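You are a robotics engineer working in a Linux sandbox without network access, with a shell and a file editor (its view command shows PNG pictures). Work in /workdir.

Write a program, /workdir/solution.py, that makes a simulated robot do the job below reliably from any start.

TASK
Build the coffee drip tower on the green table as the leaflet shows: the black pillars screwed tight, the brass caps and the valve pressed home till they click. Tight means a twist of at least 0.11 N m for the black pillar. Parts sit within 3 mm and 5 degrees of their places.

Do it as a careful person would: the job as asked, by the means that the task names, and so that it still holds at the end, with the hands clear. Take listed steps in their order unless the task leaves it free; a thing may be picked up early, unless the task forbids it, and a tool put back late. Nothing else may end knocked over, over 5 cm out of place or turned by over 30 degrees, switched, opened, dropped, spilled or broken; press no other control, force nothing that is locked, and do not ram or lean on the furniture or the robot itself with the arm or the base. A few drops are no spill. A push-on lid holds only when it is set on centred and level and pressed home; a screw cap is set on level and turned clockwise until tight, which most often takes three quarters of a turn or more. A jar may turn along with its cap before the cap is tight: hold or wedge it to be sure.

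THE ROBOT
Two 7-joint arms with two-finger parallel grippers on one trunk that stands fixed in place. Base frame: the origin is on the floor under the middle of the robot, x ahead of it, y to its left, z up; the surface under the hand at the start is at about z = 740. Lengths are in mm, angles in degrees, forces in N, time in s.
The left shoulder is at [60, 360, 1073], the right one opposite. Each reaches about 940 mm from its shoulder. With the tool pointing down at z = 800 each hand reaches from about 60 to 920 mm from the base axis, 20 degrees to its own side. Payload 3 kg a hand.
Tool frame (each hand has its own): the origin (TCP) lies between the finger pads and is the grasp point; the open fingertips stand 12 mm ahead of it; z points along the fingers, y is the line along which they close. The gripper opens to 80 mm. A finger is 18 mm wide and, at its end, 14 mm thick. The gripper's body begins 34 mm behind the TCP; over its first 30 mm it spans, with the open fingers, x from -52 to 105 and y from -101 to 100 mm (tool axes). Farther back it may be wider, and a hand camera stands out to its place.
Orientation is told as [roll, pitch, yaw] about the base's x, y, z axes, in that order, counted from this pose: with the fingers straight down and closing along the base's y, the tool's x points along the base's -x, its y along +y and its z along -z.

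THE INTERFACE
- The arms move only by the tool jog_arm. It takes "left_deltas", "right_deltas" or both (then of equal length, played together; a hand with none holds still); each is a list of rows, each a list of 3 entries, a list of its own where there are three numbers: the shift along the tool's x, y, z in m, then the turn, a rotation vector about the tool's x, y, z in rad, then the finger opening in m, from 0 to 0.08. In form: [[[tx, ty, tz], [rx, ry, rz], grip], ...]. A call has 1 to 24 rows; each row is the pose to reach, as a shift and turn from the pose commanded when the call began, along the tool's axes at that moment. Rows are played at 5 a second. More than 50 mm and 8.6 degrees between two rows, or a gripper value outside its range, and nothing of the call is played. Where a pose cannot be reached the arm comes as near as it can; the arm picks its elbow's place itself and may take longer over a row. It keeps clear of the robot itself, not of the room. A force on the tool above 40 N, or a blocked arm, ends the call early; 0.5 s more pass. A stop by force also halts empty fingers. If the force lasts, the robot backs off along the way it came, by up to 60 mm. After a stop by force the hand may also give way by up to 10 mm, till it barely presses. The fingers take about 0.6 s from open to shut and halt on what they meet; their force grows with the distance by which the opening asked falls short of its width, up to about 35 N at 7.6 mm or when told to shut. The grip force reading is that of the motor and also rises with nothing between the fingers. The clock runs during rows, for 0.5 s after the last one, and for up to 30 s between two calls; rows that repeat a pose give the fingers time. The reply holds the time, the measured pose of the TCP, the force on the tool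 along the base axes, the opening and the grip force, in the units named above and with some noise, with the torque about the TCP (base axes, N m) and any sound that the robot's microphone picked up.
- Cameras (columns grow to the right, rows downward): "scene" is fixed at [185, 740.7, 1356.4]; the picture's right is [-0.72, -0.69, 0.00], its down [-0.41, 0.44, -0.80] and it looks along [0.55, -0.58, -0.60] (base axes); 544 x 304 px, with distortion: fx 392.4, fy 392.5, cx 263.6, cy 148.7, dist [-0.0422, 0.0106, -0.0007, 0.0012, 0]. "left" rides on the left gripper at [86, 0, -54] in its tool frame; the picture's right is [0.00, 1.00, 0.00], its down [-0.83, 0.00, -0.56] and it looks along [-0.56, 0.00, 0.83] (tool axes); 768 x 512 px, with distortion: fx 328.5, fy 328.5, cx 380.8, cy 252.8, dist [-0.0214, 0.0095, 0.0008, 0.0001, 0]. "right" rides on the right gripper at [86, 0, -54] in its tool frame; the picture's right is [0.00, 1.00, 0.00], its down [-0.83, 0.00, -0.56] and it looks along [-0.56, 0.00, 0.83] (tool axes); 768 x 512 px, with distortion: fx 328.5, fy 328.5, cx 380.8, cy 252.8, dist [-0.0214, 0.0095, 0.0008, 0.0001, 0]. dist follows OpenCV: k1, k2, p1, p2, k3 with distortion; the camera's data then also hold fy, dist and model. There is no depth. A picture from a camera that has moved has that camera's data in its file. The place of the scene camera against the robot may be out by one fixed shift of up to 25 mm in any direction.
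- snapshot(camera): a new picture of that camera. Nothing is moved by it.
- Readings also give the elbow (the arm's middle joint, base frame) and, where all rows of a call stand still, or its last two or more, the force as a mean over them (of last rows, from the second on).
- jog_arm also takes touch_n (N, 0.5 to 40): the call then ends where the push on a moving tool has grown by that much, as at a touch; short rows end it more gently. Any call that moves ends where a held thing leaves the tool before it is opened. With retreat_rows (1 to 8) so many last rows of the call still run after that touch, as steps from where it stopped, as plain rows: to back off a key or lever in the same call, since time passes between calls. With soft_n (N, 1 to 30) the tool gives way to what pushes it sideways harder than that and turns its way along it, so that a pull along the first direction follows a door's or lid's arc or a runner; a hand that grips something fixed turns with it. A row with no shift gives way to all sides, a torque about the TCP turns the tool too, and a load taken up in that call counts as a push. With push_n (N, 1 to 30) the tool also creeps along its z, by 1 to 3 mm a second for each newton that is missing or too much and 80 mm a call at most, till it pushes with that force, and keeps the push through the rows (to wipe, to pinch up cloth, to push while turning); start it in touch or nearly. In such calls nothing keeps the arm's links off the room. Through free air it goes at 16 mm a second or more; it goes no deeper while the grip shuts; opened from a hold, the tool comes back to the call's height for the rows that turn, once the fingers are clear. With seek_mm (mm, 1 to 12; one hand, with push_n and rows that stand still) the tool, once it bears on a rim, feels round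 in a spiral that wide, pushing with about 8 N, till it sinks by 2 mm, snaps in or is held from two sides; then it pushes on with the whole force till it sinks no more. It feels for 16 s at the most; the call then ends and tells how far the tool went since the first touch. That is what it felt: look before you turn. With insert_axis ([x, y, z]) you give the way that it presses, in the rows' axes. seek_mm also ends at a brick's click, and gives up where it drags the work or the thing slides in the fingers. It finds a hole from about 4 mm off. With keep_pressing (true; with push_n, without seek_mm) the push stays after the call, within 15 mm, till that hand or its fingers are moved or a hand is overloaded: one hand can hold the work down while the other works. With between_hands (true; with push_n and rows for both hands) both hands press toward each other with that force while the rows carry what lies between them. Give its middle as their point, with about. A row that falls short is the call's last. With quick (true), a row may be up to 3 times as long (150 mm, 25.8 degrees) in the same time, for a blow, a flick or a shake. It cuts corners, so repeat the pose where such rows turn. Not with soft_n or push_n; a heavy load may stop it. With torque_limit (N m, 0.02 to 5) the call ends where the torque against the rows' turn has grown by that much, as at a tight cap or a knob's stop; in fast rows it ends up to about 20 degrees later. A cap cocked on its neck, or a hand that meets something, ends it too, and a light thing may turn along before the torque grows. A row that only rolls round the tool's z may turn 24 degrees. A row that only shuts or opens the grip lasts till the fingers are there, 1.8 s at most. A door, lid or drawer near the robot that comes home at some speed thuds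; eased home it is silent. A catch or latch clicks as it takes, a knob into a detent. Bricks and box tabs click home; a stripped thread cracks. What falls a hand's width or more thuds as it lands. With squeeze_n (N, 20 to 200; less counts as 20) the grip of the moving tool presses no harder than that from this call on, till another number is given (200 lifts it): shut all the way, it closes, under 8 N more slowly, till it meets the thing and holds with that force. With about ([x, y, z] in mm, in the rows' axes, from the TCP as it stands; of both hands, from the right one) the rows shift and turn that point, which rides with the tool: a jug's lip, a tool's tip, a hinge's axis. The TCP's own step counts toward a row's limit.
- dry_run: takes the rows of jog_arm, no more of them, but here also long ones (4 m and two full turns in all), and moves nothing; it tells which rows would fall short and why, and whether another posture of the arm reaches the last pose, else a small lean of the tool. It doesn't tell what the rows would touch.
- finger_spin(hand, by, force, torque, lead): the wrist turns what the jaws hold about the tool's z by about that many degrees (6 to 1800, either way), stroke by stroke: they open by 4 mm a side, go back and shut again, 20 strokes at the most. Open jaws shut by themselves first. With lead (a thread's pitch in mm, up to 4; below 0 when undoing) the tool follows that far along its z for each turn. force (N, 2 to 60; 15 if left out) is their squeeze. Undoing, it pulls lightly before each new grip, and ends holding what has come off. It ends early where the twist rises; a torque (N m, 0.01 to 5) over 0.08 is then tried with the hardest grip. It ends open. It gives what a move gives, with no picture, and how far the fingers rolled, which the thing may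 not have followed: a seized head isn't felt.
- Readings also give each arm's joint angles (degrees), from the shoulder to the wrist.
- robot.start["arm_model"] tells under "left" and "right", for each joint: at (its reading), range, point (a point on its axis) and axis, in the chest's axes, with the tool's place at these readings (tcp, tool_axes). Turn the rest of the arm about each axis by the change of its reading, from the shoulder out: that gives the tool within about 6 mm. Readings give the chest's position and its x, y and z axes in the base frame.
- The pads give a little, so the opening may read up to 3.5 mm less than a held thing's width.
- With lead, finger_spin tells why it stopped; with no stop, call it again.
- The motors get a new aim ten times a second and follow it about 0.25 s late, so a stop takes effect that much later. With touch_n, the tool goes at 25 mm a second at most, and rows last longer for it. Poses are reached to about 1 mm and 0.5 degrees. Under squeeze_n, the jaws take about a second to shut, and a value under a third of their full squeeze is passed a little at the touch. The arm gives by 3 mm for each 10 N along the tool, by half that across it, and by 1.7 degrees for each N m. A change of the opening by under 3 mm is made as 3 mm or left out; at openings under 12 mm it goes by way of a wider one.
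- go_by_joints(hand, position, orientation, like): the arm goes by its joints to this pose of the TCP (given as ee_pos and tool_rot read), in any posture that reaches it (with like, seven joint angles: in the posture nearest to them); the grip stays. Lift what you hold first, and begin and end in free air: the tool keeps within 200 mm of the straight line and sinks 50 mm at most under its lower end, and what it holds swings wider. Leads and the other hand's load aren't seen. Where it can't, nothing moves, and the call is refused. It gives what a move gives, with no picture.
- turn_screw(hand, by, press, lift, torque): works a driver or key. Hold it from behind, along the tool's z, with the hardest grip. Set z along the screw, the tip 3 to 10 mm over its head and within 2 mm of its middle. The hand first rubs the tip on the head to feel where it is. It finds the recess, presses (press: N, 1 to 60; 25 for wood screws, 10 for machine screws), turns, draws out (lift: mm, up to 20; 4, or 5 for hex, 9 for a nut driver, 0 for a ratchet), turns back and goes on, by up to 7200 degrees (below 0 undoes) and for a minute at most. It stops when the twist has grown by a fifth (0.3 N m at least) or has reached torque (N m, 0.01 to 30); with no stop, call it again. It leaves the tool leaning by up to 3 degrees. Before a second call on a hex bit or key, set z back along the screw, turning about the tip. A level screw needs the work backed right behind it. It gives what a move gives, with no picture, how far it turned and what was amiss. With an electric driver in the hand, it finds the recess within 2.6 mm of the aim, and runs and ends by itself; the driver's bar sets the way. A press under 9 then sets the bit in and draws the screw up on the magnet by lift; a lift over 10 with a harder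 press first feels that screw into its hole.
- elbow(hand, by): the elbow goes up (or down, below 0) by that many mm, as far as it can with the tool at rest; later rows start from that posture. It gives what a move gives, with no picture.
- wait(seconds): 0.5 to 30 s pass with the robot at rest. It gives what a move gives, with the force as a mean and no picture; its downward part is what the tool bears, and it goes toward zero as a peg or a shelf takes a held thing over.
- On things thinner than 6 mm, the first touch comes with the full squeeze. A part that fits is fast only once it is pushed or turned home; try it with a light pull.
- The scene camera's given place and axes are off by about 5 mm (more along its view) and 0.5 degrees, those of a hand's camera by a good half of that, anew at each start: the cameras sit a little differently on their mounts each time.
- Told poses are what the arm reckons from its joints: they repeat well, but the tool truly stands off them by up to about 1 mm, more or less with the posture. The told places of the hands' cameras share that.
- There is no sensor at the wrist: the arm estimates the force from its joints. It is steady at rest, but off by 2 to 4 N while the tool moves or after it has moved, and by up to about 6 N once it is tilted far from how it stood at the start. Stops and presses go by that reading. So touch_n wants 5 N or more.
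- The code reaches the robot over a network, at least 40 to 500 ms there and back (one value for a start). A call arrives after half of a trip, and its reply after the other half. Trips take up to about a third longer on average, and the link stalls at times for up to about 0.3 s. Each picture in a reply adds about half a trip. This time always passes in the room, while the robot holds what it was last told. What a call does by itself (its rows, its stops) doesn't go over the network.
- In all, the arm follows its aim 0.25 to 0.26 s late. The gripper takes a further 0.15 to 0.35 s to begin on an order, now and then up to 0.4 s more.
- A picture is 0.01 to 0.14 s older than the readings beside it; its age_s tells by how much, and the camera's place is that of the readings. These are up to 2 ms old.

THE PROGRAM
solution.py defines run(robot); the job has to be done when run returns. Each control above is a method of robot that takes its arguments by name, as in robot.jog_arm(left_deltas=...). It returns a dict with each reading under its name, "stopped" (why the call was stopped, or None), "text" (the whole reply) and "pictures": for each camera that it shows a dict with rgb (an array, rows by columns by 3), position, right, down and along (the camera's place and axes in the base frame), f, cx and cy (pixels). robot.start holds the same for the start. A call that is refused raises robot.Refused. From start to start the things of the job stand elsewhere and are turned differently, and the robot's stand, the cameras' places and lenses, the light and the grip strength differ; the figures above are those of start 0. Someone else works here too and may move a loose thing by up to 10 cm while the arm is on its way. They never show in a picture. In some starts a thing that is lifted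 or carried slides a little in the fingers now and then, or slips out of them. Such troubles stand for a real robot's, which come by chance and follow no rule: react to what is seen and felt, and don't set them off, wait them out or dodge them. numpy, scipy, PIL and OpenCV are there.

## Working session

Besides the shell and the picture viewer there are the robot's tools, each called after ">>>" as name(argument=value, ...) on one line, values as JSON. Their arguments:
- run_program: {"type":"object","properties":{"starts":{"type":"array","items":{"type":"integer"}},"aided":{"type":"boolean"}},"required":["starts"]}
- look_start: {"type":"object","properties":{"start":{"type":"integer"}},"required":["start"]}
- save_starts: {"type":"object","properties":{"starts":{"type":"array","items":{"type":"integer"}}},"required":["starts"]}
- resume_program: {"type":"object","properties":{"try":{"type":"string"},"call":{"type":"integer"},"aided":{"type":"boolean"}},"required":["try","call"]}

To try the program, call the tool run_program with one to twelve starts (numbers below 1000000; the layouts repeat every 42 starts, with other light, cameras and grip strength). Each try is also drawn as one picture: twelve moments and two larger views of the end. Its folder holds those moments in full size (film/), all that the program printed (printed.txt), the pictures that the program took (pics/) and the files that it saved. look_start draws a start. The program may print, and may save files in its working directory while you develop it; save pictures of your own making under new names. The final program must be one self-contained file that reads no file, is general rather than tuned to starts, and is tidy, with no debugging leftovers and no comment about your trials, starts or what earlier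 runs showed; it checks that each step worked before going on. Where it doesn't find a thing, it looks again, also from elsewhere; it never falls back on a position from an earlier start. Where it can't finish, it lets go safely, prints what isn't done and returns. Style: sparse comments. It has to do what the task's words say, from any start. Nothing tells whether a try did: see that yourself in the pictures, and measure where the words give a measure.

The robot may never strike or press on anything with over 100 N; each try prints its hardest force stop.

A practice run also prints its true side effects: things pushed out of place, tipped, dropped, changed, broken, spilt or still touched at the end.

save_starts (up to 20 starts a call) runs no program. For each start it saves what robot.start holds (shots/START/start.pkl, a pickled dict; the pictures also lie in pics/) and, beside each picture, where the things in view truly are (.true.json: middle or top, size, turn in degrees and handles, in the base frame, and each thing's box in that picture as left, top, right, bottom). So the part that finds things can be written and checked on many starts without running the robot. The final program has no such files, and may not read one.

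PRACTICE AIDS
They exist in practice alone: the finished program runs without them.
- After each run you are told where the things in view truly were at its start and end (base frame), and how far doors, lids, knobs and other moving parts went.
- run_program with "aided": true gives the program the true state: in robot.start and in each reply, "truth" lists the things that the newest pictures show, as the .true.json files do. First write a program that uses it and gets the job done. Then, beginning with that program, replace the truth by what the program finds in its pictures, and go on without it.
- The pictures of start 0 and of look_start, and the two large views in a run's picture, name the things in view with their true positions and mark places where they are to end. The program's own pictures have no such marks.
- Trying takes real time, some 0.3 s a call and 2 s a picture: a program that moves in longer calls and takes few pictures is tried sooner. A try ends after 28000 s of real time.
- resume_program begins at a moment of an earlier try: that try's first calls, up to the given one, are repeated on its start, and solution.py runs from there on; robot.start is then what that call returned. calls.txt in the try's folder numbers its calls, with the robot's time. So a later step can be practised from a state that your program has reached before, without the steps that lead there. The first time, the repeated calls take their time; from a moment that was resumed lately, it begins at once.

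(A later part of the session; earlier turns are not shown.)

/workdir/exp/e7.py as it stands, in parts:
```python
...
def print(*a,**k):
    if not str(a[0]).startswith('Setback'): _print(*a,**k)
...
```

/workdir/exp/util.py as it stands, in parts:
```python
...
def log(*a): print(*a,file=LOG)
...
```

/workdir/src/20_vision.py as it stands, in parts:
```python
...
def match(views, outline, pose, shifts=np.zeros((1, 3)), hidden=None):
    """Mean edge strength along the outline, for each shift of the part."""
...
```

```bash
cd /workdir; cat src/27_finding.py; cat dev.py | head -120
```

```text
# ---------------------------------------------------------------- finding things on the table

COLOURS = {
    "table": ((-0.06, -0.05, -0.75), (0.06, 0.05, 0.35)),
    "wood": ((0.28, -0.18, -1.4), (0.62, 0.16, -0.1)),
    "beech": ((0.3, -0.45, -1.0), (0.56, -0.15, 0.3)),
    "black": ((-0.1, -0.1, -4.0), (0.35, 0.35, -0.95)),
    "amber": ((0.45, -2.0, -1.5), (1.0, -0.05, -0.1)),
    "blue": ((-0.6, 0.28, -1.2), (-0.08, 0.9, 0.0)),
    "red": ((0.6, -0.3, -1.4), (2.0, 0.3, 0.1)),
    "steel": ((0.07, 0.07, -0.9), (0.27, 0.27, 0.6)),
    "glass": ((0.025, 0.025, -0.3), (0.22, 0.22, 0.6)),
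    "brass": ((0.17, -1.5, -1.3), (0.52, -0.3, 0.6)),
}


def votes(views, points, colour, hidden=None):
    """In how many views each point has that colour, and how many show it."""
    low, high = COLOURS[colour]
    yes, shown = np.zeros(points.shape[:-1]), np.zeros(points.shape[:-1])
    for view in views:
        pixels = view.project(points)
        seen, found = view.sees(pixels), view.colour(pixels)
        if hidden is not None:
            seen &= ~hidden(view.cam.p, points)
        yes += seen & (found > low).all(-1) & (found < high).all(-1)
        shown += seen
    return yes, shown


def share_of(views, points, colour, hidden=None):
    yes, shown = votes(views, points, colour, hidden)
    return yes / np.maximum(shown, 1)


def scan(views, outline, rest, spots, hidden=None):
    """How well a part, resting like rest does at the origin, matches at each spot; and how many views show it."""
    total, count = np.zeros(len(spots)), np.zeros(len(spots))
    tiles = np.unique(np.floor(spots[:, :2] / 64), axis=0, return_inverse=True)[1].ravel()
    for tile in range(tiles.max() + 1 if len(spots) else 0):
        members = np.flatnonzero(tiles == tile)
        middle = spots[members].mean(0)
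        pose = rest.shifted(middle)
        for view in views:
            points, _, normals = trace(view, outline, pose, hidden)
            if len(points) > 12:
                every = np.linspace(0, len(points) - 1, min(len(points), 44)).astype(int)
                pixels = view.project(pose(points[every])[:, None] + (spots[members] - middle))
                seen = view.sees(pixels)
                total[members] += (view.edge(pixels, normals[every]) * seen).mean(0)
                count[members] += seen.mean(0)
    return total / np.maximum(count, 1), count


def peaks(spots, scores, apart, most):
    found, scores = [], scores.copy()
    while len(found) < most and len(scores) and scores.max() > 0:
        found.append(spots[scores.argmax()])
        scores[np.linalg.norm(spots - found[-1], axis=1) < apart] = 0
    return found


def table_grid(middle, reach, step):
    return grid(reach, step) + [middle[0], middle[1], TABLE]


class Table:
    """A map of the table top: where it is bare, and where the leaflets' stands hide it up to its far edge."""

    def __init__(self, views, middle):
        cells = table_grid(middle, 640, 4)
        self.cells = cells.reshape(2 * [math.isqrt(len(cells))] + [3])
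        green = votes(views, self.cells, "table")[0] > 0
        _, labels, stats, _ = cv2.connectedComponentsWithStats(cv2.erode(green.astype(np.uint8), np.ones((3, 3))))
        main = cv2.dilate((labels == 1 + stats[1:, cv2.CC_STAT_AREA].argmax()).astype(np.uint8), np.ones((3, 3)))
        corners = cv2.boxPoints(cv2.minAreaRect(cv2.findNonZero(main)))
        top = cv2.fillConvexPoly(np.zeros_like(main), corners.astype(np.int32), 1) > 0
        behind = top & (np.cumsum(main[::-1], 0)[::-1] == 0)
        blocks = cv2.connectedComponents(cv2.morphologyEx((top & ~green).astype(np.uint8), cv2.MORPH_OPEN, np.ones((9, 9))))[1]
        self.stand = behind | (np.isin(blocks, blocks[behind]) & (blocks > 0))
        self.top, self.bare = top & ~self.stand, top & green
        self.steel = share_of(views, self.cells + Z * 12, "steel") > 0.3
        self.raised = votes(views, self.cells + Z * 11, "table")[0] == 0
        self.taken = np.zeros_like(top)
        self.leeway = 4 * cv2.distanceTransform(self.top.astype(np.uint8), cv2.DIST_L2, 3)

    def at(self, layer, points):
        index = np.clip(np.rint((np.asarray(points) - self.cells[0, 0]) / 4).astype(int), 0, len(layer) - 1)
        return layer[index[..., 0], index[..., 1]]

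    def spots(self, middle, reach, step):
        spots = table_grid(middle, reach, step)
        return spots[self.at(self.top, spots)]

    def clutter(self, things):
        """Points on whatever else stands on the table."""
        low = self.top & ~self.bare & self.raised & (self.leeway > 8)
        for kind, pose in things:
            if pose.p[2] < TABLE + 5 or kind is CAP:
                shadow = cv2.convexHull(np.float32((pose(kind.skin) - self.cells[0, 0])[:, 1::-1] / 4))
                shadow = cv2.fillConvexPoly(np.zeros(low.shape, np.uint8), np.rint(shadow).astype(np.int32), 1)
                low &= (cv2.dilate(shadow, np.ones((5, 5))) == 0) | (self.steel & (kind in (CAP, BASE)))
        low = cv2.morphologyEx(low.astype(np.uint8), cv2.MORPH_OPEN, np.ones((3, 3)))
        rows, columns = np.indices(low.shape)
        keep = (low > 0) & ((cv2.erode(low, np.ones((3, 3))) == 0) | ((rows % 3 == 0) & (columns % 3 == 0)))
        near_steel = cv2.dilate((self.steel & (low > 0)).astype(np.uint8), np.ones((7, 7))) > 0
        self.taken = (low > 0) & ~near_steel
        points = [self.cells[keep] + Z * np.where(near_steel[keep], 12, 24)[:, None]]
        depth = 4 * np.cumsum(self.stand, 0)
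        keep = self.stand & (depth[-1] > 40) & (columns % 4 == 0) & ((depth <= 70) | ((rows % 6 == 0) & (depth < 150)))
        return np.vstack(points + [self.cells[keep] + Z * np.minimum(4 * depth[keep], 285)[:, None]])


def girdle(r, z, count=4):
    return [heading(360 * k / count) * r + Z * z for k in range(count)]


# The colour of each kind, points that show it, and the heights of what it may stand on.
LOOKS = {
    RING: ("wood", girdle(32, 10, 6), (0,)),
    BLACK: ("black", [Z * 65, Z * 40, Z * 15, Z * 90], (12, 0)),
    BEECH: ("beech", [Z * 65, Z * 40, Z * 15, Z * 90], (12, 0)),
    CARAFE: ("amber", girdle(14, 25), (0,)),
    TANK: ("blue", girdle(14, 45), (0,)),
    COVER: ("wood", girdle(18, 16, 6), (0,)),
    FILTER: ("red", [Z * 44, Z * 48], (0,)),
    SPREADER: ("steel", girdle(12, 12), (0,)),
    GLASS: ("glass", girdle(14, 35), (0,)),
    VALVE: ("brass", [Z * 96, Z * 102, Z * 108, Z * 60], (15, 0)),
    CAP: ("brass", girdle(4.5, 10) + [Z * 5, Z * 15], (0, 11)),
}


def screen_round(things, p, sought=None):
    return Screen([(kind, pose) for kind, pose in things if dist(pose.p[:2], p[:2]) < 220], sought)


def likeness(views, part, hidden=None):
    """From 0 to 1, how much the views look like this part."""
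    colour, marks, _ = LOOKS[part.kind]
    yes, shown = votes(views, part.pose(marks), colour, hidden)
    score = match(views, part.outline, part.pose, hidden=hidden)[0] * yes.sum() / max(shown.sum(), min(len(views), 2) * 0.7 * len(marks))
    if part.kind is CAP:
        score *= (1 - share_of(views, part.middle + np.array(girdle(17, 0, 8)), colour).mean()) * (1 if part.lying else 0.85)
    return float(score)


def restings(kind, dropped):
    """Groups of the ways in which the part may rest on a level top, with its middle over the origin."""
    standing, lying = [upright(np.zeros(3))], [upright(np.zeros(3), yaw) @ on_side(kind) for yaw in range(0, 360, 15)]
    if kind is CAP:
        return [lying[:1], standing]
    return [standing] + [lying] * (dropped and kind in (CARAFE, GLASS, TANK, FILTER))


def resting_parts(views, kind, rests, spots, most, others):
    """Likely parts that rest at these spots as one of the rests does at the origin."""
    (colour, marks, _), found, several = LOOKS[kind], [], len(rests) > 1
    coloured = spots[share_of(views, spots + (Z * rests[0](marks[0])[2] if several else rests[0](marks[0])), colour) > 0.15]
    spots = spots[cKDTree(coloured).query(spots, distance_upper_bound=24)[0] < 24] if several else coloured
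    scores, coarse = np.zeros((len(rests), len(spots))), [view.shrunk(2) for view in views] if several else views
    for row, rest in zip(scores, rests):
        shares = share_of(views, spots[:, None] + rest(marks), colour).mean(1)
        near = shares > 0.3
        row[near] = shares[near] * (1 if kind is CAP else scan(coarse, kind.plain, rest, spots[near])[0])
    yaws = np.arange(-9, 10, 3) if several else np.arange(0, 360, 15) if rests[0].axis[2] < 0.5 else np.arange(0, kind.period or 1, 4)
    for p in peaks(spots, scores.max(0), kind.radius + 4, most + (5 if kind is CAP else 2)):
        rest = rests[scores[:, (spots == p).all(1)].argmax()]
        pose, _ = locate(views, kind.outline, rest.shifted(p), 4, yaws, hidden=screen_round(others, p))
        found.append(Part(kind, pose, p[2]))
    return found


def other_way(view, cap, hidden):
    """The cap fitted as standing if it is thought to lie, and as lying if it is thought to stand."""
    spot = upright([*cap.middle[:2], cap.floor])
    guess, yaws = (spot, (0,)) if cap.lying else (spot @ on_side(CAP), np.arange(0, 360, 10))
    return Part(CAP, locate([view], CAP.outline, guess, 9, yaws, hidden=hidden)[0], cap.floor)


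def streaks(cells, most):
    """The middles and directions of the longest thin, straight runs among these points."""
    cells, found = cells[np.random.default_rng(0).permutation(len(cells))[:1500]], []
    while len(found) < most and len(cells) > 8:
        apart = np.linalg.norm(cells[:, None] - cells, axis=2)
        pairs = np.argwhere((apart > 30) & (apart < 100))
        if not len(pairs):
            break
        a, b = cells[pairs[np.linspace(0, len(pairs) - 1, 1200).astype(int)].T]
        offsets = cells - (a + b)[:, None] / 2
        along = np.einsum("ijk,ik->ij", offsets, unit(b - a))
        across = np.where(abs(along) < 56, np.sqrt(np.maximum((offsets ** 2).sum(2) - along ** 2, 0)), 99)
        filled = sum(((across < 6) & (abs(along - z) < 4)).any(1) for z in range(-52, 53, 8))
        core, shell = (across < 12).sum(1), ((across > 16) & (across < 28)).sum(1)
        best = (filled * (core / (core + shell)) + 1e-3 * core).argmax()
        members = cells[across[best] < 12]
        found.append((members.mean(0), np.linalg.svd(members - members.mean(0), full_matrices=False)[2][0]))
        cells = cells[across[best] > 18]
    return found


def loosely(views, kind, pose, hidden, outline=None):
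    """Fits a part's place and tilt."""
    middle = Pose(Z * kind.outline.middle)
    return refine(views, outline or kind.plain, lambda x: pose @ middle @ Pose(x[:3], turn([x[3], x[4], 0])) @ middle.inv(), [5] * 5, hidden)


def best_fits(views, kind, outline, poses, shifts, hidden):
    """Fits the part, beginning with those of these poses and shifts that match best."""
    coarse = [view.shrunk(2 if kind is CAP else 3) for view in views]
    scores = np.array([match(coarse, outline, pose, shifts, hidden) for pose in poses])
    starts = [poses[i].shifted(shifts[scores[i].argmax()]) for i in np.argsort(-scores.max(1))[:5]]
    return [loosely(views, kind, loosely(coarse, kind, pose, hidden, outline), hidden, outline) for pose in starts]


def tumbled(views, near, hidden):
    """Likely parts that rest at any angle, maybe propped on something, about where this one is thought to be."""
    kind, step, found = near.kind, 1.5 if near.kind is CAP else 3, []
    views = sorted(views, key=lambda view: dist(view.cam.p, near.middle))[:4]
    axes = [turn(Z * yaw) @ turn(Y * tilt) @ Z for tilt in (range(0, 33, 8) if kind is RING else range(0, 181, 15))
            for yaw in np.linspace(0, 360, 1 + int(24 * math.sin(math.radians(tilt))), endpoint=False)]
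    poses = [tilted(near.middle, axis, kind) for axis in axes]
    poses = [pose.shifted(Z * (TABLE - pose(kind.skin)[:, 2].min())) for pose in poses]
    shifts = (grid(4 * step, step)[:, None] + Z * np.arange(0, near.floor - TABLE + 13, 3)[:, None]).reshape(-1, 3)
    for pose in best_fits(views, kind, kind.plain, poses, shifts, hidden):
        pose = tilted(pose(Z * kind.outline.middle), pose.axis, kind)
        pose = max(alike(pose, 3)[:40 if kind is RING else 1], key=lambda spun: match(views, kind.outline, spun, hidden=hidden)[0])
        found.append(Part(kind, pose, max(pose(kind.skin)[:, 2].min(), TABLE)))
    return [part for part in found if part.skin[:, 2].min() > TABLE - 3]


def fallen_rods(views, kind, spots, others):
    """Likely pillars or valves that lie or lean, at any angle, over these spots."""
    colour, found, coarse = LOOKS[kind][0], [], [view.shrunk(3) for view in views]
    spots, shaft = (spots, Outline().flank(2.1, 0, 60)) if kind is VALVE else (spots[::3], Outline().flank(10.3, 30, 90))
    cells = np.vstack([(spots + Z * z)[votes(views, spots + Z * z, colour)[0] >= 2] for z in range(5, 80, 3)])
    yes, shown = votes(views, cells, colour, Screen(others, kind))
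    for middle, axis in streaks(cells[(yes >= 2) & (yes > 0.7 * shown)], 5):
        hidden, ways = screen_round(others, middle, kind), []
        for way in (axis, -axis):
            pose = loosely(coarse, kind, tilted(middle, way, kind), hidden, shaft)
            slides = np.arange(-56, 40, 1.5)[:, None] * pose.axis
            pose = pose.shifted(slides[match(views + coarse, kind.plain, pose, slides, hidden).argmax()])
            pose = loosely(views, kind, loosely(coarse, kind, pose, hidden), hidden)
            brass = share_of(views, pose([Z * 106, Z * 112]), "brass").mean()
            ways.append((match(views, kind.plain, pose, hidden=hidden)[0] + 0.2 * brass, pose))
        pose = max(ways, key=first)[1]
        found.append(Part(kind, tilted(pose(Z * kind.outline.middle), pose.axis, kind)))
    return [part for part in found if part.lying and part.skin[:, 2].min() > TABLE - 5]


def overlap(part, kind, pose):
    """Whether the part would be inside that other thing."""
    if kind is RING and part.kind not in (RING, COVER):
        return False
    inside = pose.inv()(part.pose(Z * np.linspace(0.1, 0.9, 9)[:, None] * part.kind.height))[:, None]
    x, y, r, low, high = kind.solids.T
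    return ((np.hypot(inside[..., 0] - x, inside[..., 1] - y) < r + 3 * (kind is part.kind))
            & (inside[..., 2] > low) & (inside[..., 2] < high)).any(1).sum() > 2


def pierced(part, points):
    """Whether some of these points on other things would be deep inside the part."""
    inside, (x, y, r, low, high) = part.pose.inv()(points)[:, None], part.kind.solids.T
    deep = (np.hypot(inside[..., 0] - x, inside[..., 1] - y) < r - 5) & (inside[..., 2] > low + 3) & (inside[..., 2] < high - 3)
    return deep.any(1).sum() > 3


def apart_from(things, kind, spots, dropped):
    """Those of the spots where a part of this kind has room between the things that stand on the table."""
    for other, pose in things:
        on_top = other in (RING, BASE) and kind is CAP or dropped and other is RING and kind not in (RING, COVER)
        if not (on_top or pose.p[2] > TABLE + 40 or pose.axis[2] < 0.5 and other in RODS):
            room = (41 if other is RING else other.radius) + min(kind.radius, 41) - 5
            spots = spots[np.hypot(*(spots - pose(Z * other.outline.middle))[:, :2].T) > room]
    return spots


def find_parts(views, kind, spots, most, others, possible, ledges=None):
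    """Up to so many possible parts of this kind at these spots, apart from the others.
    With ledges, spots on top of other things, it also looks for parts that were dropped and may have landed any way."""
    def rate(candidates, weight=1.0):
        return [(weight * likeness(views, part, screen_round(others, part.middle, kind)), part) for part in candidates if possible(part)]

    def best(least):
        parts = []
        for score, part in sorted(rated, key=first, reverse=True):
            if score > least and all(dist(part.middle[:2], other.middle[:2]) > 1.5 * kind.radius for other in parts):
                parts.append(part)
        return parts

    dropped = ledges is not None
    free = apart_from(others, kind, spots, dropped)
    levels = [free + Z * floor for floor in LOOKS[kind][2]] + (ledges or [])
    rated = rate([part for rests in restings(kind, dropped) for level in levels
                  for part in resting_parts(views, kind, rests, level, most, others)])
    if dropped and kind in RODS:
        rated += rate(fallen_rods(views, kind, spots, others))
    elif dropped:
        for near in best(0.15)[:most + 1]:
            rated += rate(tumbled(views, near, screen_round(others, near.middle, kind)), 0.93)
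    return best(0.35)[:most]


def find_askew(views, kind, seat, hidden):
    """The part that matches best in this seat or somewhat above and beside it."""
    middle = seat(Z * kind.outline.middle)
    shifts = (grid(9, 3)[:, None] + Z * np.arange(0, 25, 3)[:, None]).reshape(-1, 3)
    tips = [np.zeros(3)] + [heading(way) * tip for tip in (8, 16, 24) for way in range(0, 360, 40)]
    poses = [Pose(middle, turn(tip)) @ seat.shifted(-middle) for tip in tips]
    outline = kind.plain if kind is BLACK else kind.outline
    fits = best_fits(views, kind, outline, poses, shifts, hidden) + [loosely(views, kind, seat, hidden, outline)]
    return Part(kind, max(fits, key=lambda pose: match(views, outline, pose, hidden=hidden)[0] - 0.004 * dist(pose.p, seat.p)))


def fit_hold(view, part, hold):
    """How a part sits in the fingers, where it may have slid or tipped since it sat at hold; and how well that matches."""
    kind, outline, coarse, origin = part.kind, part.outline, view.shrunk(4), np.zeros(3)

    def fitted(seen, start, play):
        roll, spin = (3, 3) if kind is RING else (0.4, 1 if kind is BLACK else 1e-3)
        spread = (play, 0.4, play, roll, 1.5 * play, 0.7 if kind in (CAP, RING) else 1e-3, spin)
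        pose = refine([seen], outline, lambda x: view.tool @ Pose(x[:3], turn(x[3:6])) @ start @ upright(origin, x[6]), spread)
        return view.tool.inv() @ pose

    def merit(other):
        return match([view], outline, view.tool @ other)[0] - 0.012 * min(dist(other.p, hold.p), 6) - 0.004 * min(twist(other, hold), 10)

    shifts = grid(12, 1.5, X, Z)
    extras = itertools.product((-8, -4, 0, 4, 8), (-6, -3, 0, 3, 6)) if kind is RING else [(0, 0)]
    tipped = [Pose(origin, turn([roll, pitch, 0])) @ hold @ upright(origin, spin) for roll, spin in extras for pitch in range(-24, 25, 3)]
    scores = np.array([match([coarse], outline, view.tool @ h, shifts @ view.tool.R.T) for h in tipped])
    starts = [tipped[i].shifted(shifts[scores[i].argmax()]) for i in np.argsort(-scores.max(1))[:5]]
    best = max([fitted(view, hold, 0.4)] + [fitted(view, fitted(coarse, start, 1.5), 1) for start in [hold] + starts], key=merit)
    return best, float(match([view], outline, view.tool @ best)[0])


def follow(views, outline, last, hidden):
    """The tower's pose, which is near the last one unless the views clearly show otherwise; and how well it matches."""
    kept = refine(views, outline, lambda x: last @ upright([x[0], x[1], 0], x[2]), (0.7, 0.7, 0.08), hidden, (5, 3, 2, 1.5, 1.5))
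    score = float(match(views, outline, kept, hidden=hidden)[0])
    moved, other = locate(views, outline, last, 8, np.arange(-14, 15, 2), hidden=hidden)
    return (moved, other) if other > score + 0.05 else (kept, score)


def sight_sidelong(view, outline, last, hidden):
    """The same for a view from the side, in which the arm's small errors also show in the height."""
    shifts = grid(4.5, 0.5, view.cam.R[:, 0], Z)
    start = last.shifted(shifts[match([view], outline, last, shifts, hidden).argmax()])
    pose = refine([view], outline, start.shifted, (0.7, 0.7, 0.7), hidden)
    return pose, float(match([view], outline, pose, hidden=hidden)[0])


def find_rack(views, parts):
    rows = [np.array([part.pose.p for part in parts if part.kind is kind and part.floor > TABLE]) for kind in (BLACK, BEECH)]
    if len(rows[0]) < 3 or len(rows[1]) < 3:
        return None
    guess = upright([*rows[0].mean(0)[:2], TABLE], bearing(rows[1].mean(0) - rows[0].mean(0)))
    pose, score = locate(views, rack_outline(), guess, 3, (-1, 0, 1))
    return pose if score > 0.3 else None


def find_base(views, middle, reach, outline=BASE.outline, yaw=0.0):
    spots = table_grid(middle, reach, 4)
    spots = spots[share_of(views, spots[:, None] + girdle(68, 21, 8), "wood").mean(1) > 0.35]
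    scores, _ = scan(views, BASE.outline, upright(np.zeros(3)), spots)
    found = [locate(views, outline, upright(p, yaw), 6, np.arange(-60, 60, 3), 1.5) for p in peaks(spots, scores, 30, 3)]
    return max(found, key=lambda item: item[1], default=(None, 0.0))


def calibrate(views, base):
    """Fits the camera's place on its hand, and the base's pose, to views of the base from several sides."""
    def fitted_alone(view):
        pose, _ = locate([view], BASE.outline, base, 12, (-3, 0, 3), 1.5)
        return refine([view], BASE.outline, lambda x: Pose(pose.p + x[:3], turn(Z * x[3]) @ pose.R), (5, 5, 5, 2), widths=(5, 4, 3, 2))

    def misfit(y):
        fix, pose = unpacked(y)
        for view in views:
            view.correct(fix)
        return np.concatenate([np.sum(v.project(pose(p)) * n, 1) - goal for v, (p, n, goal, _) in zip(views, data)])

    def unpacked(y):
        return Pose(y[:3], turn(y[3:6])), upright(base.p + [y[6], y[7], 0], base.yaw + y[8])

    x, poses = np.zeros(9), [fitted_alone(view) for view in views]
    for width, scale in ((2, 3), (2.5, 1), (1.5, 0.5), (1.5, 0.4)):
        data = [edge_targets(view, BASE.outline, pose, width) for view, pose in zip(views, poses)]
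        x = settle(misfit, x, np.concatenate([d[3] for d in data]), (5, 5, 5, 0.4, 0.4, 0.4, 10, 10, 5), scale)
        misfit(x)
        for view in views:
            view.forget_fingers()
        poses = [unpacked(x)[1]] * len(views)
    return unpacked(x)


import glob,json,os,sys,pickle,time
sys.path.append("/workdir")
exec(''.join(open(f).read() for f in sorted(glob.glob('/workdir/src/*.py'))))
np.set_printoptions(precision=2,suppress=True,linewidth=170)
def fix_of(c): return Pose(c[:3],Rotation.from_rotvec(c[3:]).as_matrix())
import functools
@functools.cache
def tint_of(d,h): return table_tint(cv2.imread(sorted(glob.glob(f'{d}/*_{h}.png'))[0])[...,::-1])
def load(f,fix=None,gap=80):
    f=f[:-4] if f.endswith('.png') else f
    d=json.load(open(f+'.json')); d['rgb']=cv2.imread(f+'.png')[...,::-1]
    v=View(d,gap,fix or Pose(np.zeros(3)),tint_of(os.path.dirname(f),'left' if 'left' in f else 'right')); v.name=f; return v
def L0(run,n):
    f=glob.glob(f'/workdir/runs/{run}_start0/pics/{n}_*.png')[0]; h='left' if 'left' in f else 'right'
    return load(f,fix_of(np.load(f'/workdir/tmp/cal0_{h}.npy')))
def show(view,outline,pose,size=360,hidden=None,pad=12,text=''):
    _,px,n=trace(view,outline,pose,hidden)
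    if not len(px): px=view.project(pose.p[None])
    c=(px.min(0)+px.max(0))/2; w=(px.max(0)-px.min(0)).max()+2*pad; s=size/w
    M=np.array([[-s,0,size/2+s*c[0]],[0,-s,size/2+s*c[1]]])
    im=cv2.warpAffine(np.ascontiguousarray(view.rgb[...,::-1]),M,(size,size),flags=cv2.INTER_CUBIC)
    for p in px@M[:,:2].T+M[:,2]: cv2.circle(im,(int(p[0]*8),int(p[1]*8)),8,(255,0,255),-1,cv2.LINE_AA,3)
    cv2.putText(im,text,(3,12),0,0.42,(0,0,255),1)
    return im
def sheet(ims,cols,out='/workdir/tmp/m.png'):
    ims=list(ims); H=max(i.shape[0] for i in ims);W=max(i.shape[1] for i in ims)
    ims=[cv2.copyMakeBorder(i,0,H-i.shape[0],0,W-i.shape[1],0) for i in ims]
    while len(ims)%cols: ims.append(np.zeros_like(ims[0]))
    cv2.imwrite(out,np.vstack([np.hstack(ims[i:i+cols]) for i in range(0,len(ims),cols)]))
def survey_views(run):
    clock,st=pickle.load(open(f'/workdir/runs/{run}/cp_00.pkl','rb'))
    fs=sorted(f for f in glob.glob(f'/workdir/runs/{run}/pics/*.png') if 'scene' not in f)
    return [load(f,Pose(*st['fix']['left' if 'left' in f else 'right'])) for f in fs],Pose(*st['base'])
def ortho(views,middle,reach=520,step=2,z=TABLE):
    g=table_grid(middle,reach,step); g[:,2]=z; n=int(len(g)**.5)
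    st=[]
    for v in views:
        px=v.project(g); c=v.pick(v.rgb,px).astype(np.float32); c[~v.sees(px)]=np.nan; st.append(c)
    import warnings
    with warnings.catch_warnings():
        warnings.simplefilter('ignore'); m=np.nan_to_num(np.nanmedian(st,0))
    return np.ascontiguousarray(m.reshape(n,n,3)[::-1,::-1,::-1].astype(np.uint8)),g,n
def bench_from(run,tag):
    clock,d=pickle.load(open(f'/workdir/runs/{run}/cp_{tag}.pkl','rb'))
    job=Bench(); job.base=Pose(*d['base']); job.loose=[Part(globals()[k],Pose(*p),f) for k,p,f in d['loose']]; job.clutter=np.array(d['clutter'],float)
    for s,done in zip(job.steps,d['steps']): s.placed,s.fast=done if isinstance(done,tuple) else (done,done or s.fast)
    o,top,bare,n=d['table']; t=job.table=Table.__new__(Table); t.cells=table_grid(np.array(o)+640,640,4).reshape(n,n,3)
    t.top,t.bare=(np.unpackbits(m)[:n*n].reshape(n,n)>0 for m in (top,bare)); t.taken=np.unpackbits(d['taken'])[:n*n].reshape(n,n)>0 if 'taken' in d else t.top&False; t.leeway=4*cv2.distanceTransform(t.top.astype(np.uint8),cv2.DIST_L2,3)
    job.fix={h:Pose(*f) for h,f in d['fix'].items()}
    return job
def pic(run,n,job,gap=80):
    f=glob.glob(f'/workdir/runs/{run}/pics/{n:03d}_*.png')[0]
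    return load(f,job.fix['left' if 'left' in f else 'right'],gap)

def holds_of(run,only=''):
    """yields (tag, kind, hold before, view, bench, truth, try number) for each check_hold of a run"""
    import re
    d=f'/workdir/runs/{run}'; fs=sorted(f for f in glob.glob(d+'/pics/*.png') if '000_' not in f); cp='00'; i=0; n=0; K={k.name:k for k in LOOKS}
    for l in open(d+'/log.txt'):
        if l.startswith('== checkpoint'): cp=l.split()[2]
        if l.startswith('PLAN'): n=0
        if l.startswith('  hold'):
            tag=l.split()[-1]; name,hp,hR,fp,fR,gap,clock,hand,truth=pickle.load(open(f'{d}/{tag}_hold.pkl','rb')); n+=1
            est=np.array(re.search(r'gap \S+ \[(.*?)\]',l)[1].split(),float); h=Pose(hp,hR); k=K[name]
            for j in range(i,len(fs)):
                c=json.load(open(fs[j][:-4]+'.json')); tool_=Pose(c['position'],np.array([c[x] for x in('right','down','along')]).T)@Pose(LENS,MOUNT).inv()
                if hand in fs[j] and dist((tool_@h)(Z*k.outline.middle),est)<12: i=j+1; break
            else: continue
            if only in name: yield tag,k,h,load(fs[j],Pose(fp,fR),gap),bench_from(run,cp),truth,n
def fk(M,q):
    T=Pose(np.zeros(3)); out=[]
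    for p,a,at,x in zip(M['point'],M['axis'],M['at'],q):
        R=turn(unit(a)*(x-at)); p=np.array(p); out.append((T(p)+Z*1073,T.R@unit(a))); T=T@Pose(p-R@p,R)
    return out,T(M['tcp'])+Z*1073
def pics_near(run,job,p,after=0,r=260):
    fs=sorted(f for f in glob.glob(f'/workdir/runs/{run}/pics/*.png') if 'scene' not in f and int(os.path.basename(f)[:3])>after)
    return [(int(os.path.basename(f)[:3]),np.round(json.load(open(f[:-4]+'.json'))['position']).tolist()) for f in fs if dist(json.load(open(f[:-4]+'.json'))['position'][:2],p[:2])<r]
```

View /workdir/runs/059_start148/d002_tank_cover.jpg

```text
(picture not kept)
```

```bash
cd /workdir; cat > tmp/t30.py <<'E'
import glob,re,ast,collections,numpy as np
R=collections.defaultdict(list)
for f in sorted(glob.glob('runs/0[3-5]*/log.txt')):
    for i,l in enumerate(open(f)):
        if l.startswith('  stock') and i>0 and "T[" in l:
            try: items=ast.literal_eval(l[l.index('['):])
            except Exception: continue
            for it in items:
                if len(it)<5: continue
                m=re.match(r'T\[(.*?)\] tilt (\S+)',it[4])
                if not m: continue
                t=np.array(m[1].split(','),float); d=np.linalg.norm(t-it[1])
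                R[it[0]].append((d<12,it[3],it[2],f[5:17]))
for k,v in R.items():
    print(k,'true',sorted(s for ok,s,_,_ in v if ok)); print('   false',sorted((s,r) for ok,s,_,r in v if not ok)[-12:])
E
python3 tmp/t30.py | cut -c1-420; cat exp/hooks.py | head -120
```

```text
brass cap true [0.68, 0.7, 0.74, 0.76, 0.79, 0.8, 0.81, 0.81, 0.81, 0.82, 0.82, 0.83, 0.83, 0.83, 0.83, 0.84, 0.84]
   false [(0.5, '032_start20/'), (0.5, '032_start20/'), (0.51, '032_start20/'), (0.52, '032_start20/'), (0.52, '032_start20/'), (0.74, '037_start20/'), (0.78, '034_start20/'), (0.78, '045_start20/'), (0.78, '045_start38/'), (0.78, '049_start45/'), (0.83, '045_start25/'), (0.84, '054_start117')]
stem filter true [0.5, 0.51, 0.53, 0.55, 0.63, 0.65, 0.7, 0.71, 0.72, 0.72, 0.75]
   false [(0.4, '049_start44/'), (0.49, '049_start44/'), (0.52, '049_start44/')]
grounds glass true [0.5, 0.51, 0.56, 0.57, 0.61]
   false [(0.38, '040_start9/l'), (0.62, '040_start9/l')]
drip tank true [0.45, 0.59, 0.63, 0.69]
   false []
tank cover true [0.55, 0.62, 0.62, 0.8, 0.81, 0.81, 0.81, 0.82, 0.85, 0.85, 0.85, 0.85]
   false [(0.39, '059_start148'), (0.39, '059_start148'), (0.39, '059_start148'), (0.41, '059_start148'), (0.42, '059_start148'), (0.43, '059_start148'), (0.43, '059_start148'), (0.47, '059_start148')]
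drip spreader true [0.6, 0.6, 0.6, 0.6, 0.6, 0.61, 0.61, 0.61, 0.61, 0.61, 0.61, 0.62, 0.62, 0.62, 0.62, 0.62, 0.62, 0.63, 0.63, 0.64, 0.68, 0.69, 0.7, 0.73, 0.74, 0.75, 0.76, 0.76, 0.79, 0.79]
   false [(0.39, '058_start135')]
beech pillar true [0.69, 0.7, 0.71, 0.72, 0.73, 0.76, 0.76, 0.77, 0.77, 0.77, 0.78, 0.78, 0.79, 0.8, 0.8, 0.8]
   false []
carafe true [0.36, 0.38, 0.44, 0.48, 0.6, 0.61, 0.61, 0.62, 0.63, 0.63, 0.63, 0.65, 0.66, 0.66, 0.67, 0.67, 0.68, 0.68, 0.68, 0.68, 0.7, 0.7, 0.73, 0.77, 0.77]
   false []
black pillar true [0.68, 0.69, 0.72, 0.73, 0.74, 0.74, 0.75, 0.77, 0.78, 0.8, 0.8, 0.8, 0.8, 0.8, 0.81, 0.81, 0.82, 0.82, 0.83, 0.84, 0.85, 0.85, 0.85, 0.85]
   false []
walnut ring true []
   false [(0.78, '049_start46/'), (0.83, '054_start118')]
def hook(name):
    def deco(f):
        old=getattr(Job,name)
        setattr(Job,name,lambda self,*a,**k:f(old,self,*a,**k))
    return deco
D=lambda g:'%.0f/%.0f'%(wrap(bearing(g.R[:,1])-90),np.degrees(np.arcsin(-g.R[2,0])))
@hook('plan')
def _(old,self,step):
    t=time.process_time(); r=old(self,step); (cost,hand,part,hold,start,end),final=r
    log('PLAN',part.kind.name,hand,'cost %.1f'%cost,'pick',part.middle,D(start@hold.inv()),'put' if final else 'stage %s'%end.p,D(end@hold.inv()),'%.1fs'%(time.process_time()-t)); return r
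_likeness=likeness
def likeness(views,part,hidden=None):
    s=_likeness(views,part,hidden)
    if len(views)==1 and views[0] is N.get('view') and not N.get('seeking'): log('  likeness %.2f'%s,part.middle,truth_of(part.kind,part.middle),overlay(views[0],[(part.outline,part.pose,hidden)],part.kind.name,pad=60))
    return s
@hook('seek')
def _(old,self,step):
    N['seeking']=True; log('SEEK',self.lost_near)
    try: old(self,step)
    finally: N['seeking']=False
@hook('refresh')
def _(old,self,views):
    L=list(self.loose); b=self.base; old(self,views); log('  refresh',len(views),'base',self.base.p[:2]-b.p[:2],'%.1f'%(self.base.yaw-b.yaw),'forgot',[(p.kind.name,p.middle) for p in L if p not in self.loose])
@hook('find_in_seat')
def _(old,self,views,step):
    n=len(self.loose); old(self,views,step); log('  in seat',step.placed,[(p.middle,p.pose.axis) for p in self.loose[n:]])
@hook('fasten')
def _(old,self,step):
    log('FASTEN',step.kind.name); old(self,step)
@hook('take')
def _(old,self,arm,part,hold):
    p0=part.pose; old(self,arm,part,hold); log('  took: moved',part.pose.p-p0.p,'gap',arm.gap,'hold',relative(arm.hold,hold))
@hook('take_stock')
def _(old,self,views,middle,reach,dropped):
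    n=len(self.loose); r=old(self,views,middle,reach,dropped); log('  stock',len(views),r,[(p.kind.name,np.round(p.middle).tolist(),round(angle_between(p.pose.axis,Z)),round(_likeness(views,p,screen_round(self.things(p),p.middle,p.kind)),2))+((truth_of(p.kind,p.middle),) if dropped else ()) for p in self.loose[n:]]); return r
@hook('check_hold')
def _(old,self,arm,view):
    h0=arm.hold; old(self,arm,view); k=arm.part.kind; s=match([view],arm.part.outline,view.tool@arm.hold)[0]
    tag=overlay(view,[(arm.part.outline,view.tool@arm.hold,None)],'hold'); P=view.tool@arm.hold
    pickle.dump((k.name,h0.p,h0.R,arm.fix.p,arm.fix.R,arm.gap,N['clock'],arm.name,N.get('truth')),open('%s_hold.pkl'%tag,'wb'))
    log('  hold',relative(arm.hold,h0),'score %.2f gap %.1f'%(s,arm.gap),P(Z*k.outline.middle),'tilt %.1f'%angle_between(P.axis,Z),truth_of(k,arm.pose.p),tag); return s
@hook('check_tower')
def _(old,self,arm,view,step):
    try: r=old(self,arm,view,step)
    except Trouble: r=None; raise
    finally:
        hid=self.screen(arm,self.base.p); g=(r or self.base@step.seat)@step.seat.inv(); built=self.built()
        items=[(built,g,hid)]+([(arm.part.kind.outline,view.tool@arm.hold,None)] if arm.part else [])
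        log('  tower',self.base.p[:2],'%.1f'%self.base.yaw,'guides',g.p[:2]-self.base.p[:2],'%.1f'%(g.yaw-self.base.yaw),'score %.2f %.2f'%(match([view],built,g,hidden=hid)[0],match([view],outline_of(step.guides),g,hidden=hid)[0]),overlay(view,items,step.kind.name,size=700))
    return r
@hook('insert')
def _(old,self,arm,step,end):
    old(self,arm,step,end); log('  inserted: short %.1f'%((arm.pose@arm.hold).p[2]-TABLE-step.seat.p[2]))
_locate=locate
def locate(*a,**k):
    N['located']=r=_locate(*a,**k); return r
@hook('check_seat')
def _(old,self,arm,step):
    try: return old(self,arm,step)
    finally: p=(self.base@step.seat); q,s=N['located']; log('  seat %.2f'%s,(q.p-p.p)[:2],'base',self.base.p[:2],'%.1f'%self.base.yaw,truth_of(step.kind,p.p),overlay(N['view'],[(step.kind.outline,p,screen_round(self.things(),p.p))],'seat',pad=60))
@hook('travel')
def _(old,self,arm,goal):
    try: old(self,arm,goal)
    except Trouble as e:
        P=Posture(arm.name,goal); log('  travel failed',e,arm.pose.p,goal.p,turn_of(arm.pose.R.T@goal.R),arm.state[arm.name+'_joint angles'],'model',np.round([P.span,P.bend,P.roll,P.spin]),P.elbow,arm.state[arm.name+'_elbow']); raise
@hook('advance')
def _(old,self,step):
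    try: old(self,step)
    except Trouble as e: log('!! TROUBLE',e); raise
    N['n']=N.get('n',0)+1; checkpoint(self,'%02d'%N['n'])
@hook('survey')
def _(old,self,pictures):
    old(self,pictures); checkpoint(self,'00')
@hook('take')
def _(old,self,arm,part,hold):
    old(self,arm,part,hold)
    D=globals().get('DROP')
    if D and D[0][0] in part.kind.name:
        _,xy,up,tip=D.pop(0); now=arm.pose@arm.hold
        if xy=='seat':
            step=[s for s in self.steps if not s.done][0]; R=(N['plan'].end).R; p=(self.base@step.seat).p+[tip,0,up]
        else:
            R=turn(X*tip)@now.R; p=np.array([*(np.array(xy[1:])+self.base.p[:2] if xy[0]=='b' else xy),TABLE+up])
        self.travel(arm,(Pose(p,R)@arm.hold.inv()).shifted(Z*50)); arm.lift(-50,shift=10)
        arm.grip(arm.gap+14); arm.lift(45); arm.grip(0); log('DROPPED',part.kind.name,p); self.check_grip(arm)
@hook('plan')
def _(old,self,step):
    r=old(self,step); N['plan']=r[0]; return r
@hook('shoving')
def _(old,self,part):
    t=time.process_time(); r=old(self,part); log('SHOVE',part.kind.name,part.middle,r[0],r[1].p,D(r[1]),r[2].p-r[1].p,'%.1fs'%(time.process_time()-t)); return r
@hook('untangle')
def _(old,self,arm,room):
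    j=arm.state[arm.name+'_joint angles']; p=arm.pose.p; old(self,arm,room); log('UNTANGLE',arm.name,p,j,arm.pose.p,arm.state[arm.name+'_joint angles'])
@hook('travel')
def _(old,self,arm,goal):
    old(self,arm,goal); sag=Posture(arm.name,arm.pose).elbow[2]-arm.state[arm.name+'_elbow'][2]; j=arm.state[arm.name+'_joint angles']
    if sag>70 or max(map(abs,j[:3]))>100: log('  sag %.0f'%sag,arm.name,arm.pose.p,j)
_raise=Arm.raise_elbow
def raise_elbow(self):
    if self.strayed:
        P=Posture(self.name,self.pose); d=lambda:dist(P.elbow,self.state[self.name+'_elbow']); a=d(); p=self.pose.p; _raise(self); log('  elbow %s crook %.0f off %.0f -> %.0f'%(self.name,P.crook,a,d()),self.pose.p-p)
Arm.raise_elbow=raise_elbow
_way_out=way_out
def way_out(room,arm,m):
    r=_way_out(room,arm,m)
    if r[0] or r[1]: log('  WAYOUT',r)
    return r
@hook('centre')
def _(old,self,arm,step,grasp,offset):
    def where():
        T=N.get('truth',[]); b=[t['centre'][:2] for t in T if 'black' in t['name']]; base=[t['centre'][:2] for t in T if 'base' in t['name']]
        return np.mean(b,0) if len(b)==3 else base
    log('  CENTRE',step.kind.name,offset,'axis',where()); old(self,arm,step,grasp,offset); log('  centred axis',where())
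```

```bash
cd /workdir; ls runs/059_start148/pics | head -60 | tr '\n' ' '; sed -n 1,140p src/25_parts.py
```

```text
000_left.json 000_left.png 000_right.json 000_right.png 000_scene.json 000_scene.png 004_left.json 004_left.png 006_left.json 006_left.png 008_left.json 008_left.png 011_left.json 011_left.png 013_left.json 013_left.png 016_left.json 016_left.png 018_left.json 018_left.png 022_right.json 022_right.png 024_right.json 024_right.png 027_right.json 027_right.png 029_right.json 029_right.png 031_right.json 031_right.png 034_right.json 034_right.png 036_right.json 036_right.png 039_right.json 039_right.png 049_right.json 049_right.png 051_right.json 051_right.png 054_right.json 054_right.png 058_left.json 058_left.png 060_left.json 060_left.png 063_left.json 063_left.png 065_left.json 065_left.png 069_right.json 069_right.png 071_right.json 071_right.png 073_right.json 073_right.png 075_right.json 075_right.png 078_right.json 078_right.png def ring_outline():
    lobe = Outline().circle(4.6, 10, at=(58, 0)).circle(13.2, 10, at=(58, 0), arc=(-80, 80)).circle(40.8, 10, arc=(26, 94))
    for side in (-1, 1):
        lobe.line([39, side * 16.2, 10], [58, side * 13.4, 10])
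    ring = Outline().circle(23.5, 10)
    for k in range(3):
        ring.join(lobe, upright([0, 0, 0], 120 * k))
    return ring


def base_outline():
    base = Outline().circle(77.5, 21.4, side=-1).circle(34.6, 28.2).circle(38.1, 28.2)
    for x, y in POSTS:
        base.flank(3, 24, 33, at=(x, y)).circle(3, 34, side=-1, at=(x, y))
    return base


def pin_outline(top):
    return Outline().flank(3.8, 101, top - 3, step=1.5).circle(3.2, top - 0.8, side=-1).circle(3.8, 100, side=1)


def round_pillar(r, top):
    return pin_outline(top).flank(r, 1, 99).rim(r, 0, -1).rim(r, 100, 1)


def black_outline():
    pillar = pin_outline(124)
    for k in range(6):
        a, b, face = heading(60 * k - 30) * 10.9, heading(60 * k + 30) * 10.9, heading(60 * k)
        pillar.line(a + Z * 100, b + Z * 100, -face, 2).line(a, b, face, 2)
        pillar.crease(a, a + Z * 100, heading(60 * k - 60), face)
    return pillar


def cap_outline():
    return Outline().flank(8, 0.5, 12.5, step=1).dome(8, 12.3).rim(8, 0, -1).circle(4.2, 0, up=-1)


def vessel_outline(top):
    return Outline().rim(27.9, top, 1).circle(24.9, top, up=1).flank(27.9, 23, top - 2).circle(19.8, 0.5, up=-1).circle(27.9, 18, up=-1)


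class Kind:
    """solids are (x, y, radius, from z, to z); the fingers close on width with their tips at height tip.
    They come with an opening that is wider by slack, and go with one that is wider by leave.
    plain is an outline that fits however the part is turned about its axis."""

    def __init__(self, name, outline, solids, width=0, tip=0, period=0, slack=16, leave=8, plain=None):
        self.name, self.outline, self.width, self.tip, self.period = name, outline, width, tip, period
        self.slack, self.leave, self.plain = slack, leave, plain or outline
        self.solids = np.array([s if len(s) == 5 else (0, 0, *s) for s in solids], float)
        self.radius = float((np.hypot(*self.solids[:, :2].T) + self.solids[:, 2]).max())
        self.height = float(self.solids[:, 4].max())
        self.skin = np.vstack([cylinder_skin(*s) for s in self.solids])


def cylinder_skin(x, y, r, z0, z1):
    levels = [(r, z) for z in np.linspace(z0, z1, 2 + int((z1 - z0) / 14))] + [(s, z1) for s in np.arange(r - 12, 0, -12)]
    return np.array([heading(a) * s + [x, y, z] for s, z in levels for a in np.linspace(0, 360, 6 + int(s * 0.6), endpoint=False)])


POSTS = np.array([heading(120 * k)[:2] * 58 for k in range(3)])
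BASE = Kind("base", base_outline(), [(78, 0, 21.4), (38, 21, 23)] + [(x, y, 3, 23, 34) for x, y in POSTS], period=120)
BLACK = Kind("black pillar", black_outline(), [(10.2, 0, 100), (3.8, 100, 124)], 19, 85, 60, plain=round_pillar(10.2, 124))
BEECH = Kind("beech pillar", round_pillar(10.4, 119), [(10.4, 0, 100), (3.8, 100, 119)], 21, 84)
RING = Kind("walnut ring", ring_outline(),
            [(40.8, 0, 10)] + [(x * s, y * s, r, 0, 10) for x, y in POSTS for s, r in ((1, 13.2), (0.75, 15))], 19.3, 1.5, 120,
            plain=Outline().circle(23.5, 10).circle(40.8, 10))
CARAFE = Kind("carafe", Outline().rim(23.8, 68.2, 1).circle(21, 68.2, up=1).circle(24, 48.2, side=1).circle(24, 61.8, side=1)
              .flank(32.3, 3, 13).flank(32.3, 16, 44, 25).rim(31.7, 3, -1).flank(24, 49, 66),
              [(32, 0, 16), (28, 16, 32), (24, 32, 68)], 48, 57)
GLASS = Kind("grounds glass", vessel_outline(68.2).circle(27.9, 56, side=1).circle(27.9, 66, side=1).circle(27.9, 56, side=-1),
             [(22, 0, 12), (28, 12, 68)], 56, 52)
TANK = Kind("drip tank", vessel_outline(78.1).circle(27.9, 34, side=1).circle(27.9, 64, side=1), [(22, 0, 12), (28, 12, 78)], 56, 62)
FILTER = Kind("stem filter", Outline().circle(17.6, 3.2, side=-1).circle(17.6, 0, side=1).flank(6.2, 40, 51, step=1.5)
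              .circle(6.1, 52, side=-1).circle(6.2, 39, side=1).flank(1.9, 12, 36), [(18, 0, 3), (2, 3, 39), (6.2, 39, 53)], 12.4, 46, leave=3)
SPREADER = Kind("drip spreader", Outline().rim(28, 16.5, 1).circle(25.7, 16.5, up=1).flank(28, 7, 15).rim(28, 6.9, -1)
                .circle(24, 0, up=-1), [(23, 0, 7), (28, 7, 16.5)], 56, 8.5)
COVER = Kind("tank cover", Outline().circle(27.7, 16.7, up=1, far=True).circle(7.2, 17.2, up=1).flank(27.9, 8, 15).rim(27.8, 7.2, -1)
             .circle(24, 0, up=-1).circle(7.2, 0, up=-1), [(23, 0, 7), (28, 7, 17)], 56, 8.5)
VALVE = Kind("drip valve", Outline().flank(5.8, 93, 111, step=1.5).circle(5.8, 92, side=1).circle(4.3, 114.4, side=-1)
             .flank(2.1, 20, 90).circle(9, 14), [(7, 0, 10), (9, 10, 14), (2.1, 14, 92), (5.8, 92, 115)], 11.6, 96)
CAP = Kind("brass cap", cap_outline(), [(8, 0, 15), (5.5, 15, 20)], 16, 5, slack=10)
RODS = (BLACK, BEECH, VALVE)


RACK_MIDDLE, RACK_SIZE = np.array([2.0, -22.0]), np.array([184.0, 204.0])


def rack_outline():
    """The rack's top, about the middle one of the black pillars."""
    corners = [np.append(RACK_MIDDLE + RACK_SIZE / 2 * signs, 12) for signs in ((1, 1), (-1, 1), (-1, -1), (1, -1))]
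    rack = Outline()
    for a, b in zip(corners, corners[1:] + corners[:1]):
        rack.line(a, b, np.cross(Z, unit(b - a)))
    return rack


def rack_skin():
    top = [(*(RACK_MIDDLE + RACK_SIZE * share), 12) for share in itertools.product(np.linspace(-0.45, 0.45, 13), repeat=2)]
    pins = [(x, y, z) for x in (-65, 0, 70) for y in (-55, 0, 55) for z in (19, 26)]
    return np.vstack([rack_outline().points, top, pins, cylinder_skin(-35, -105, 12, 12, 26)])


def tilted(middle, axis, kind):
    """The pose of a part with its middle there and its y level."""
    R = turn(Z * bearing(axis)) @ turn(Y * angle_between(axis, Z))
    return Pose(middle - R[:, 2] * kind.outline.middle, R)


def on_side(kind):
    """How the part lies on a level top, with its middle over the origin."""
    tilt, height = {CAP: (101, 8), VALVE: (92, 7.5), CARAFE: (98.5, 29), FILTER: (103, 12.3)}.get(kind, (90, kind.radius))
    return tilted(Z * height, turn(Y * tilt) @ Z, kind)


class Part:
    def __init__(self, kind, pose, floor=TABLE):
        self.kind, self.pose, self.floor = kind, pose, floor
        self.ease = None

    @property
    def tilt(self):
        return angle_between(self.pose.axis, Z)

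    @property
    def lying(self):
        return self.tilt > (8 if self.kind in RODS else 45)

    @property
    def upturned(self):
        return self.tilt > 140

    @property
    def skin(self):
        return self.pose(self.kind.skin)

    @property
    def outline(self):
        return self.kind.plain if self.lying else self.kind.outline
```

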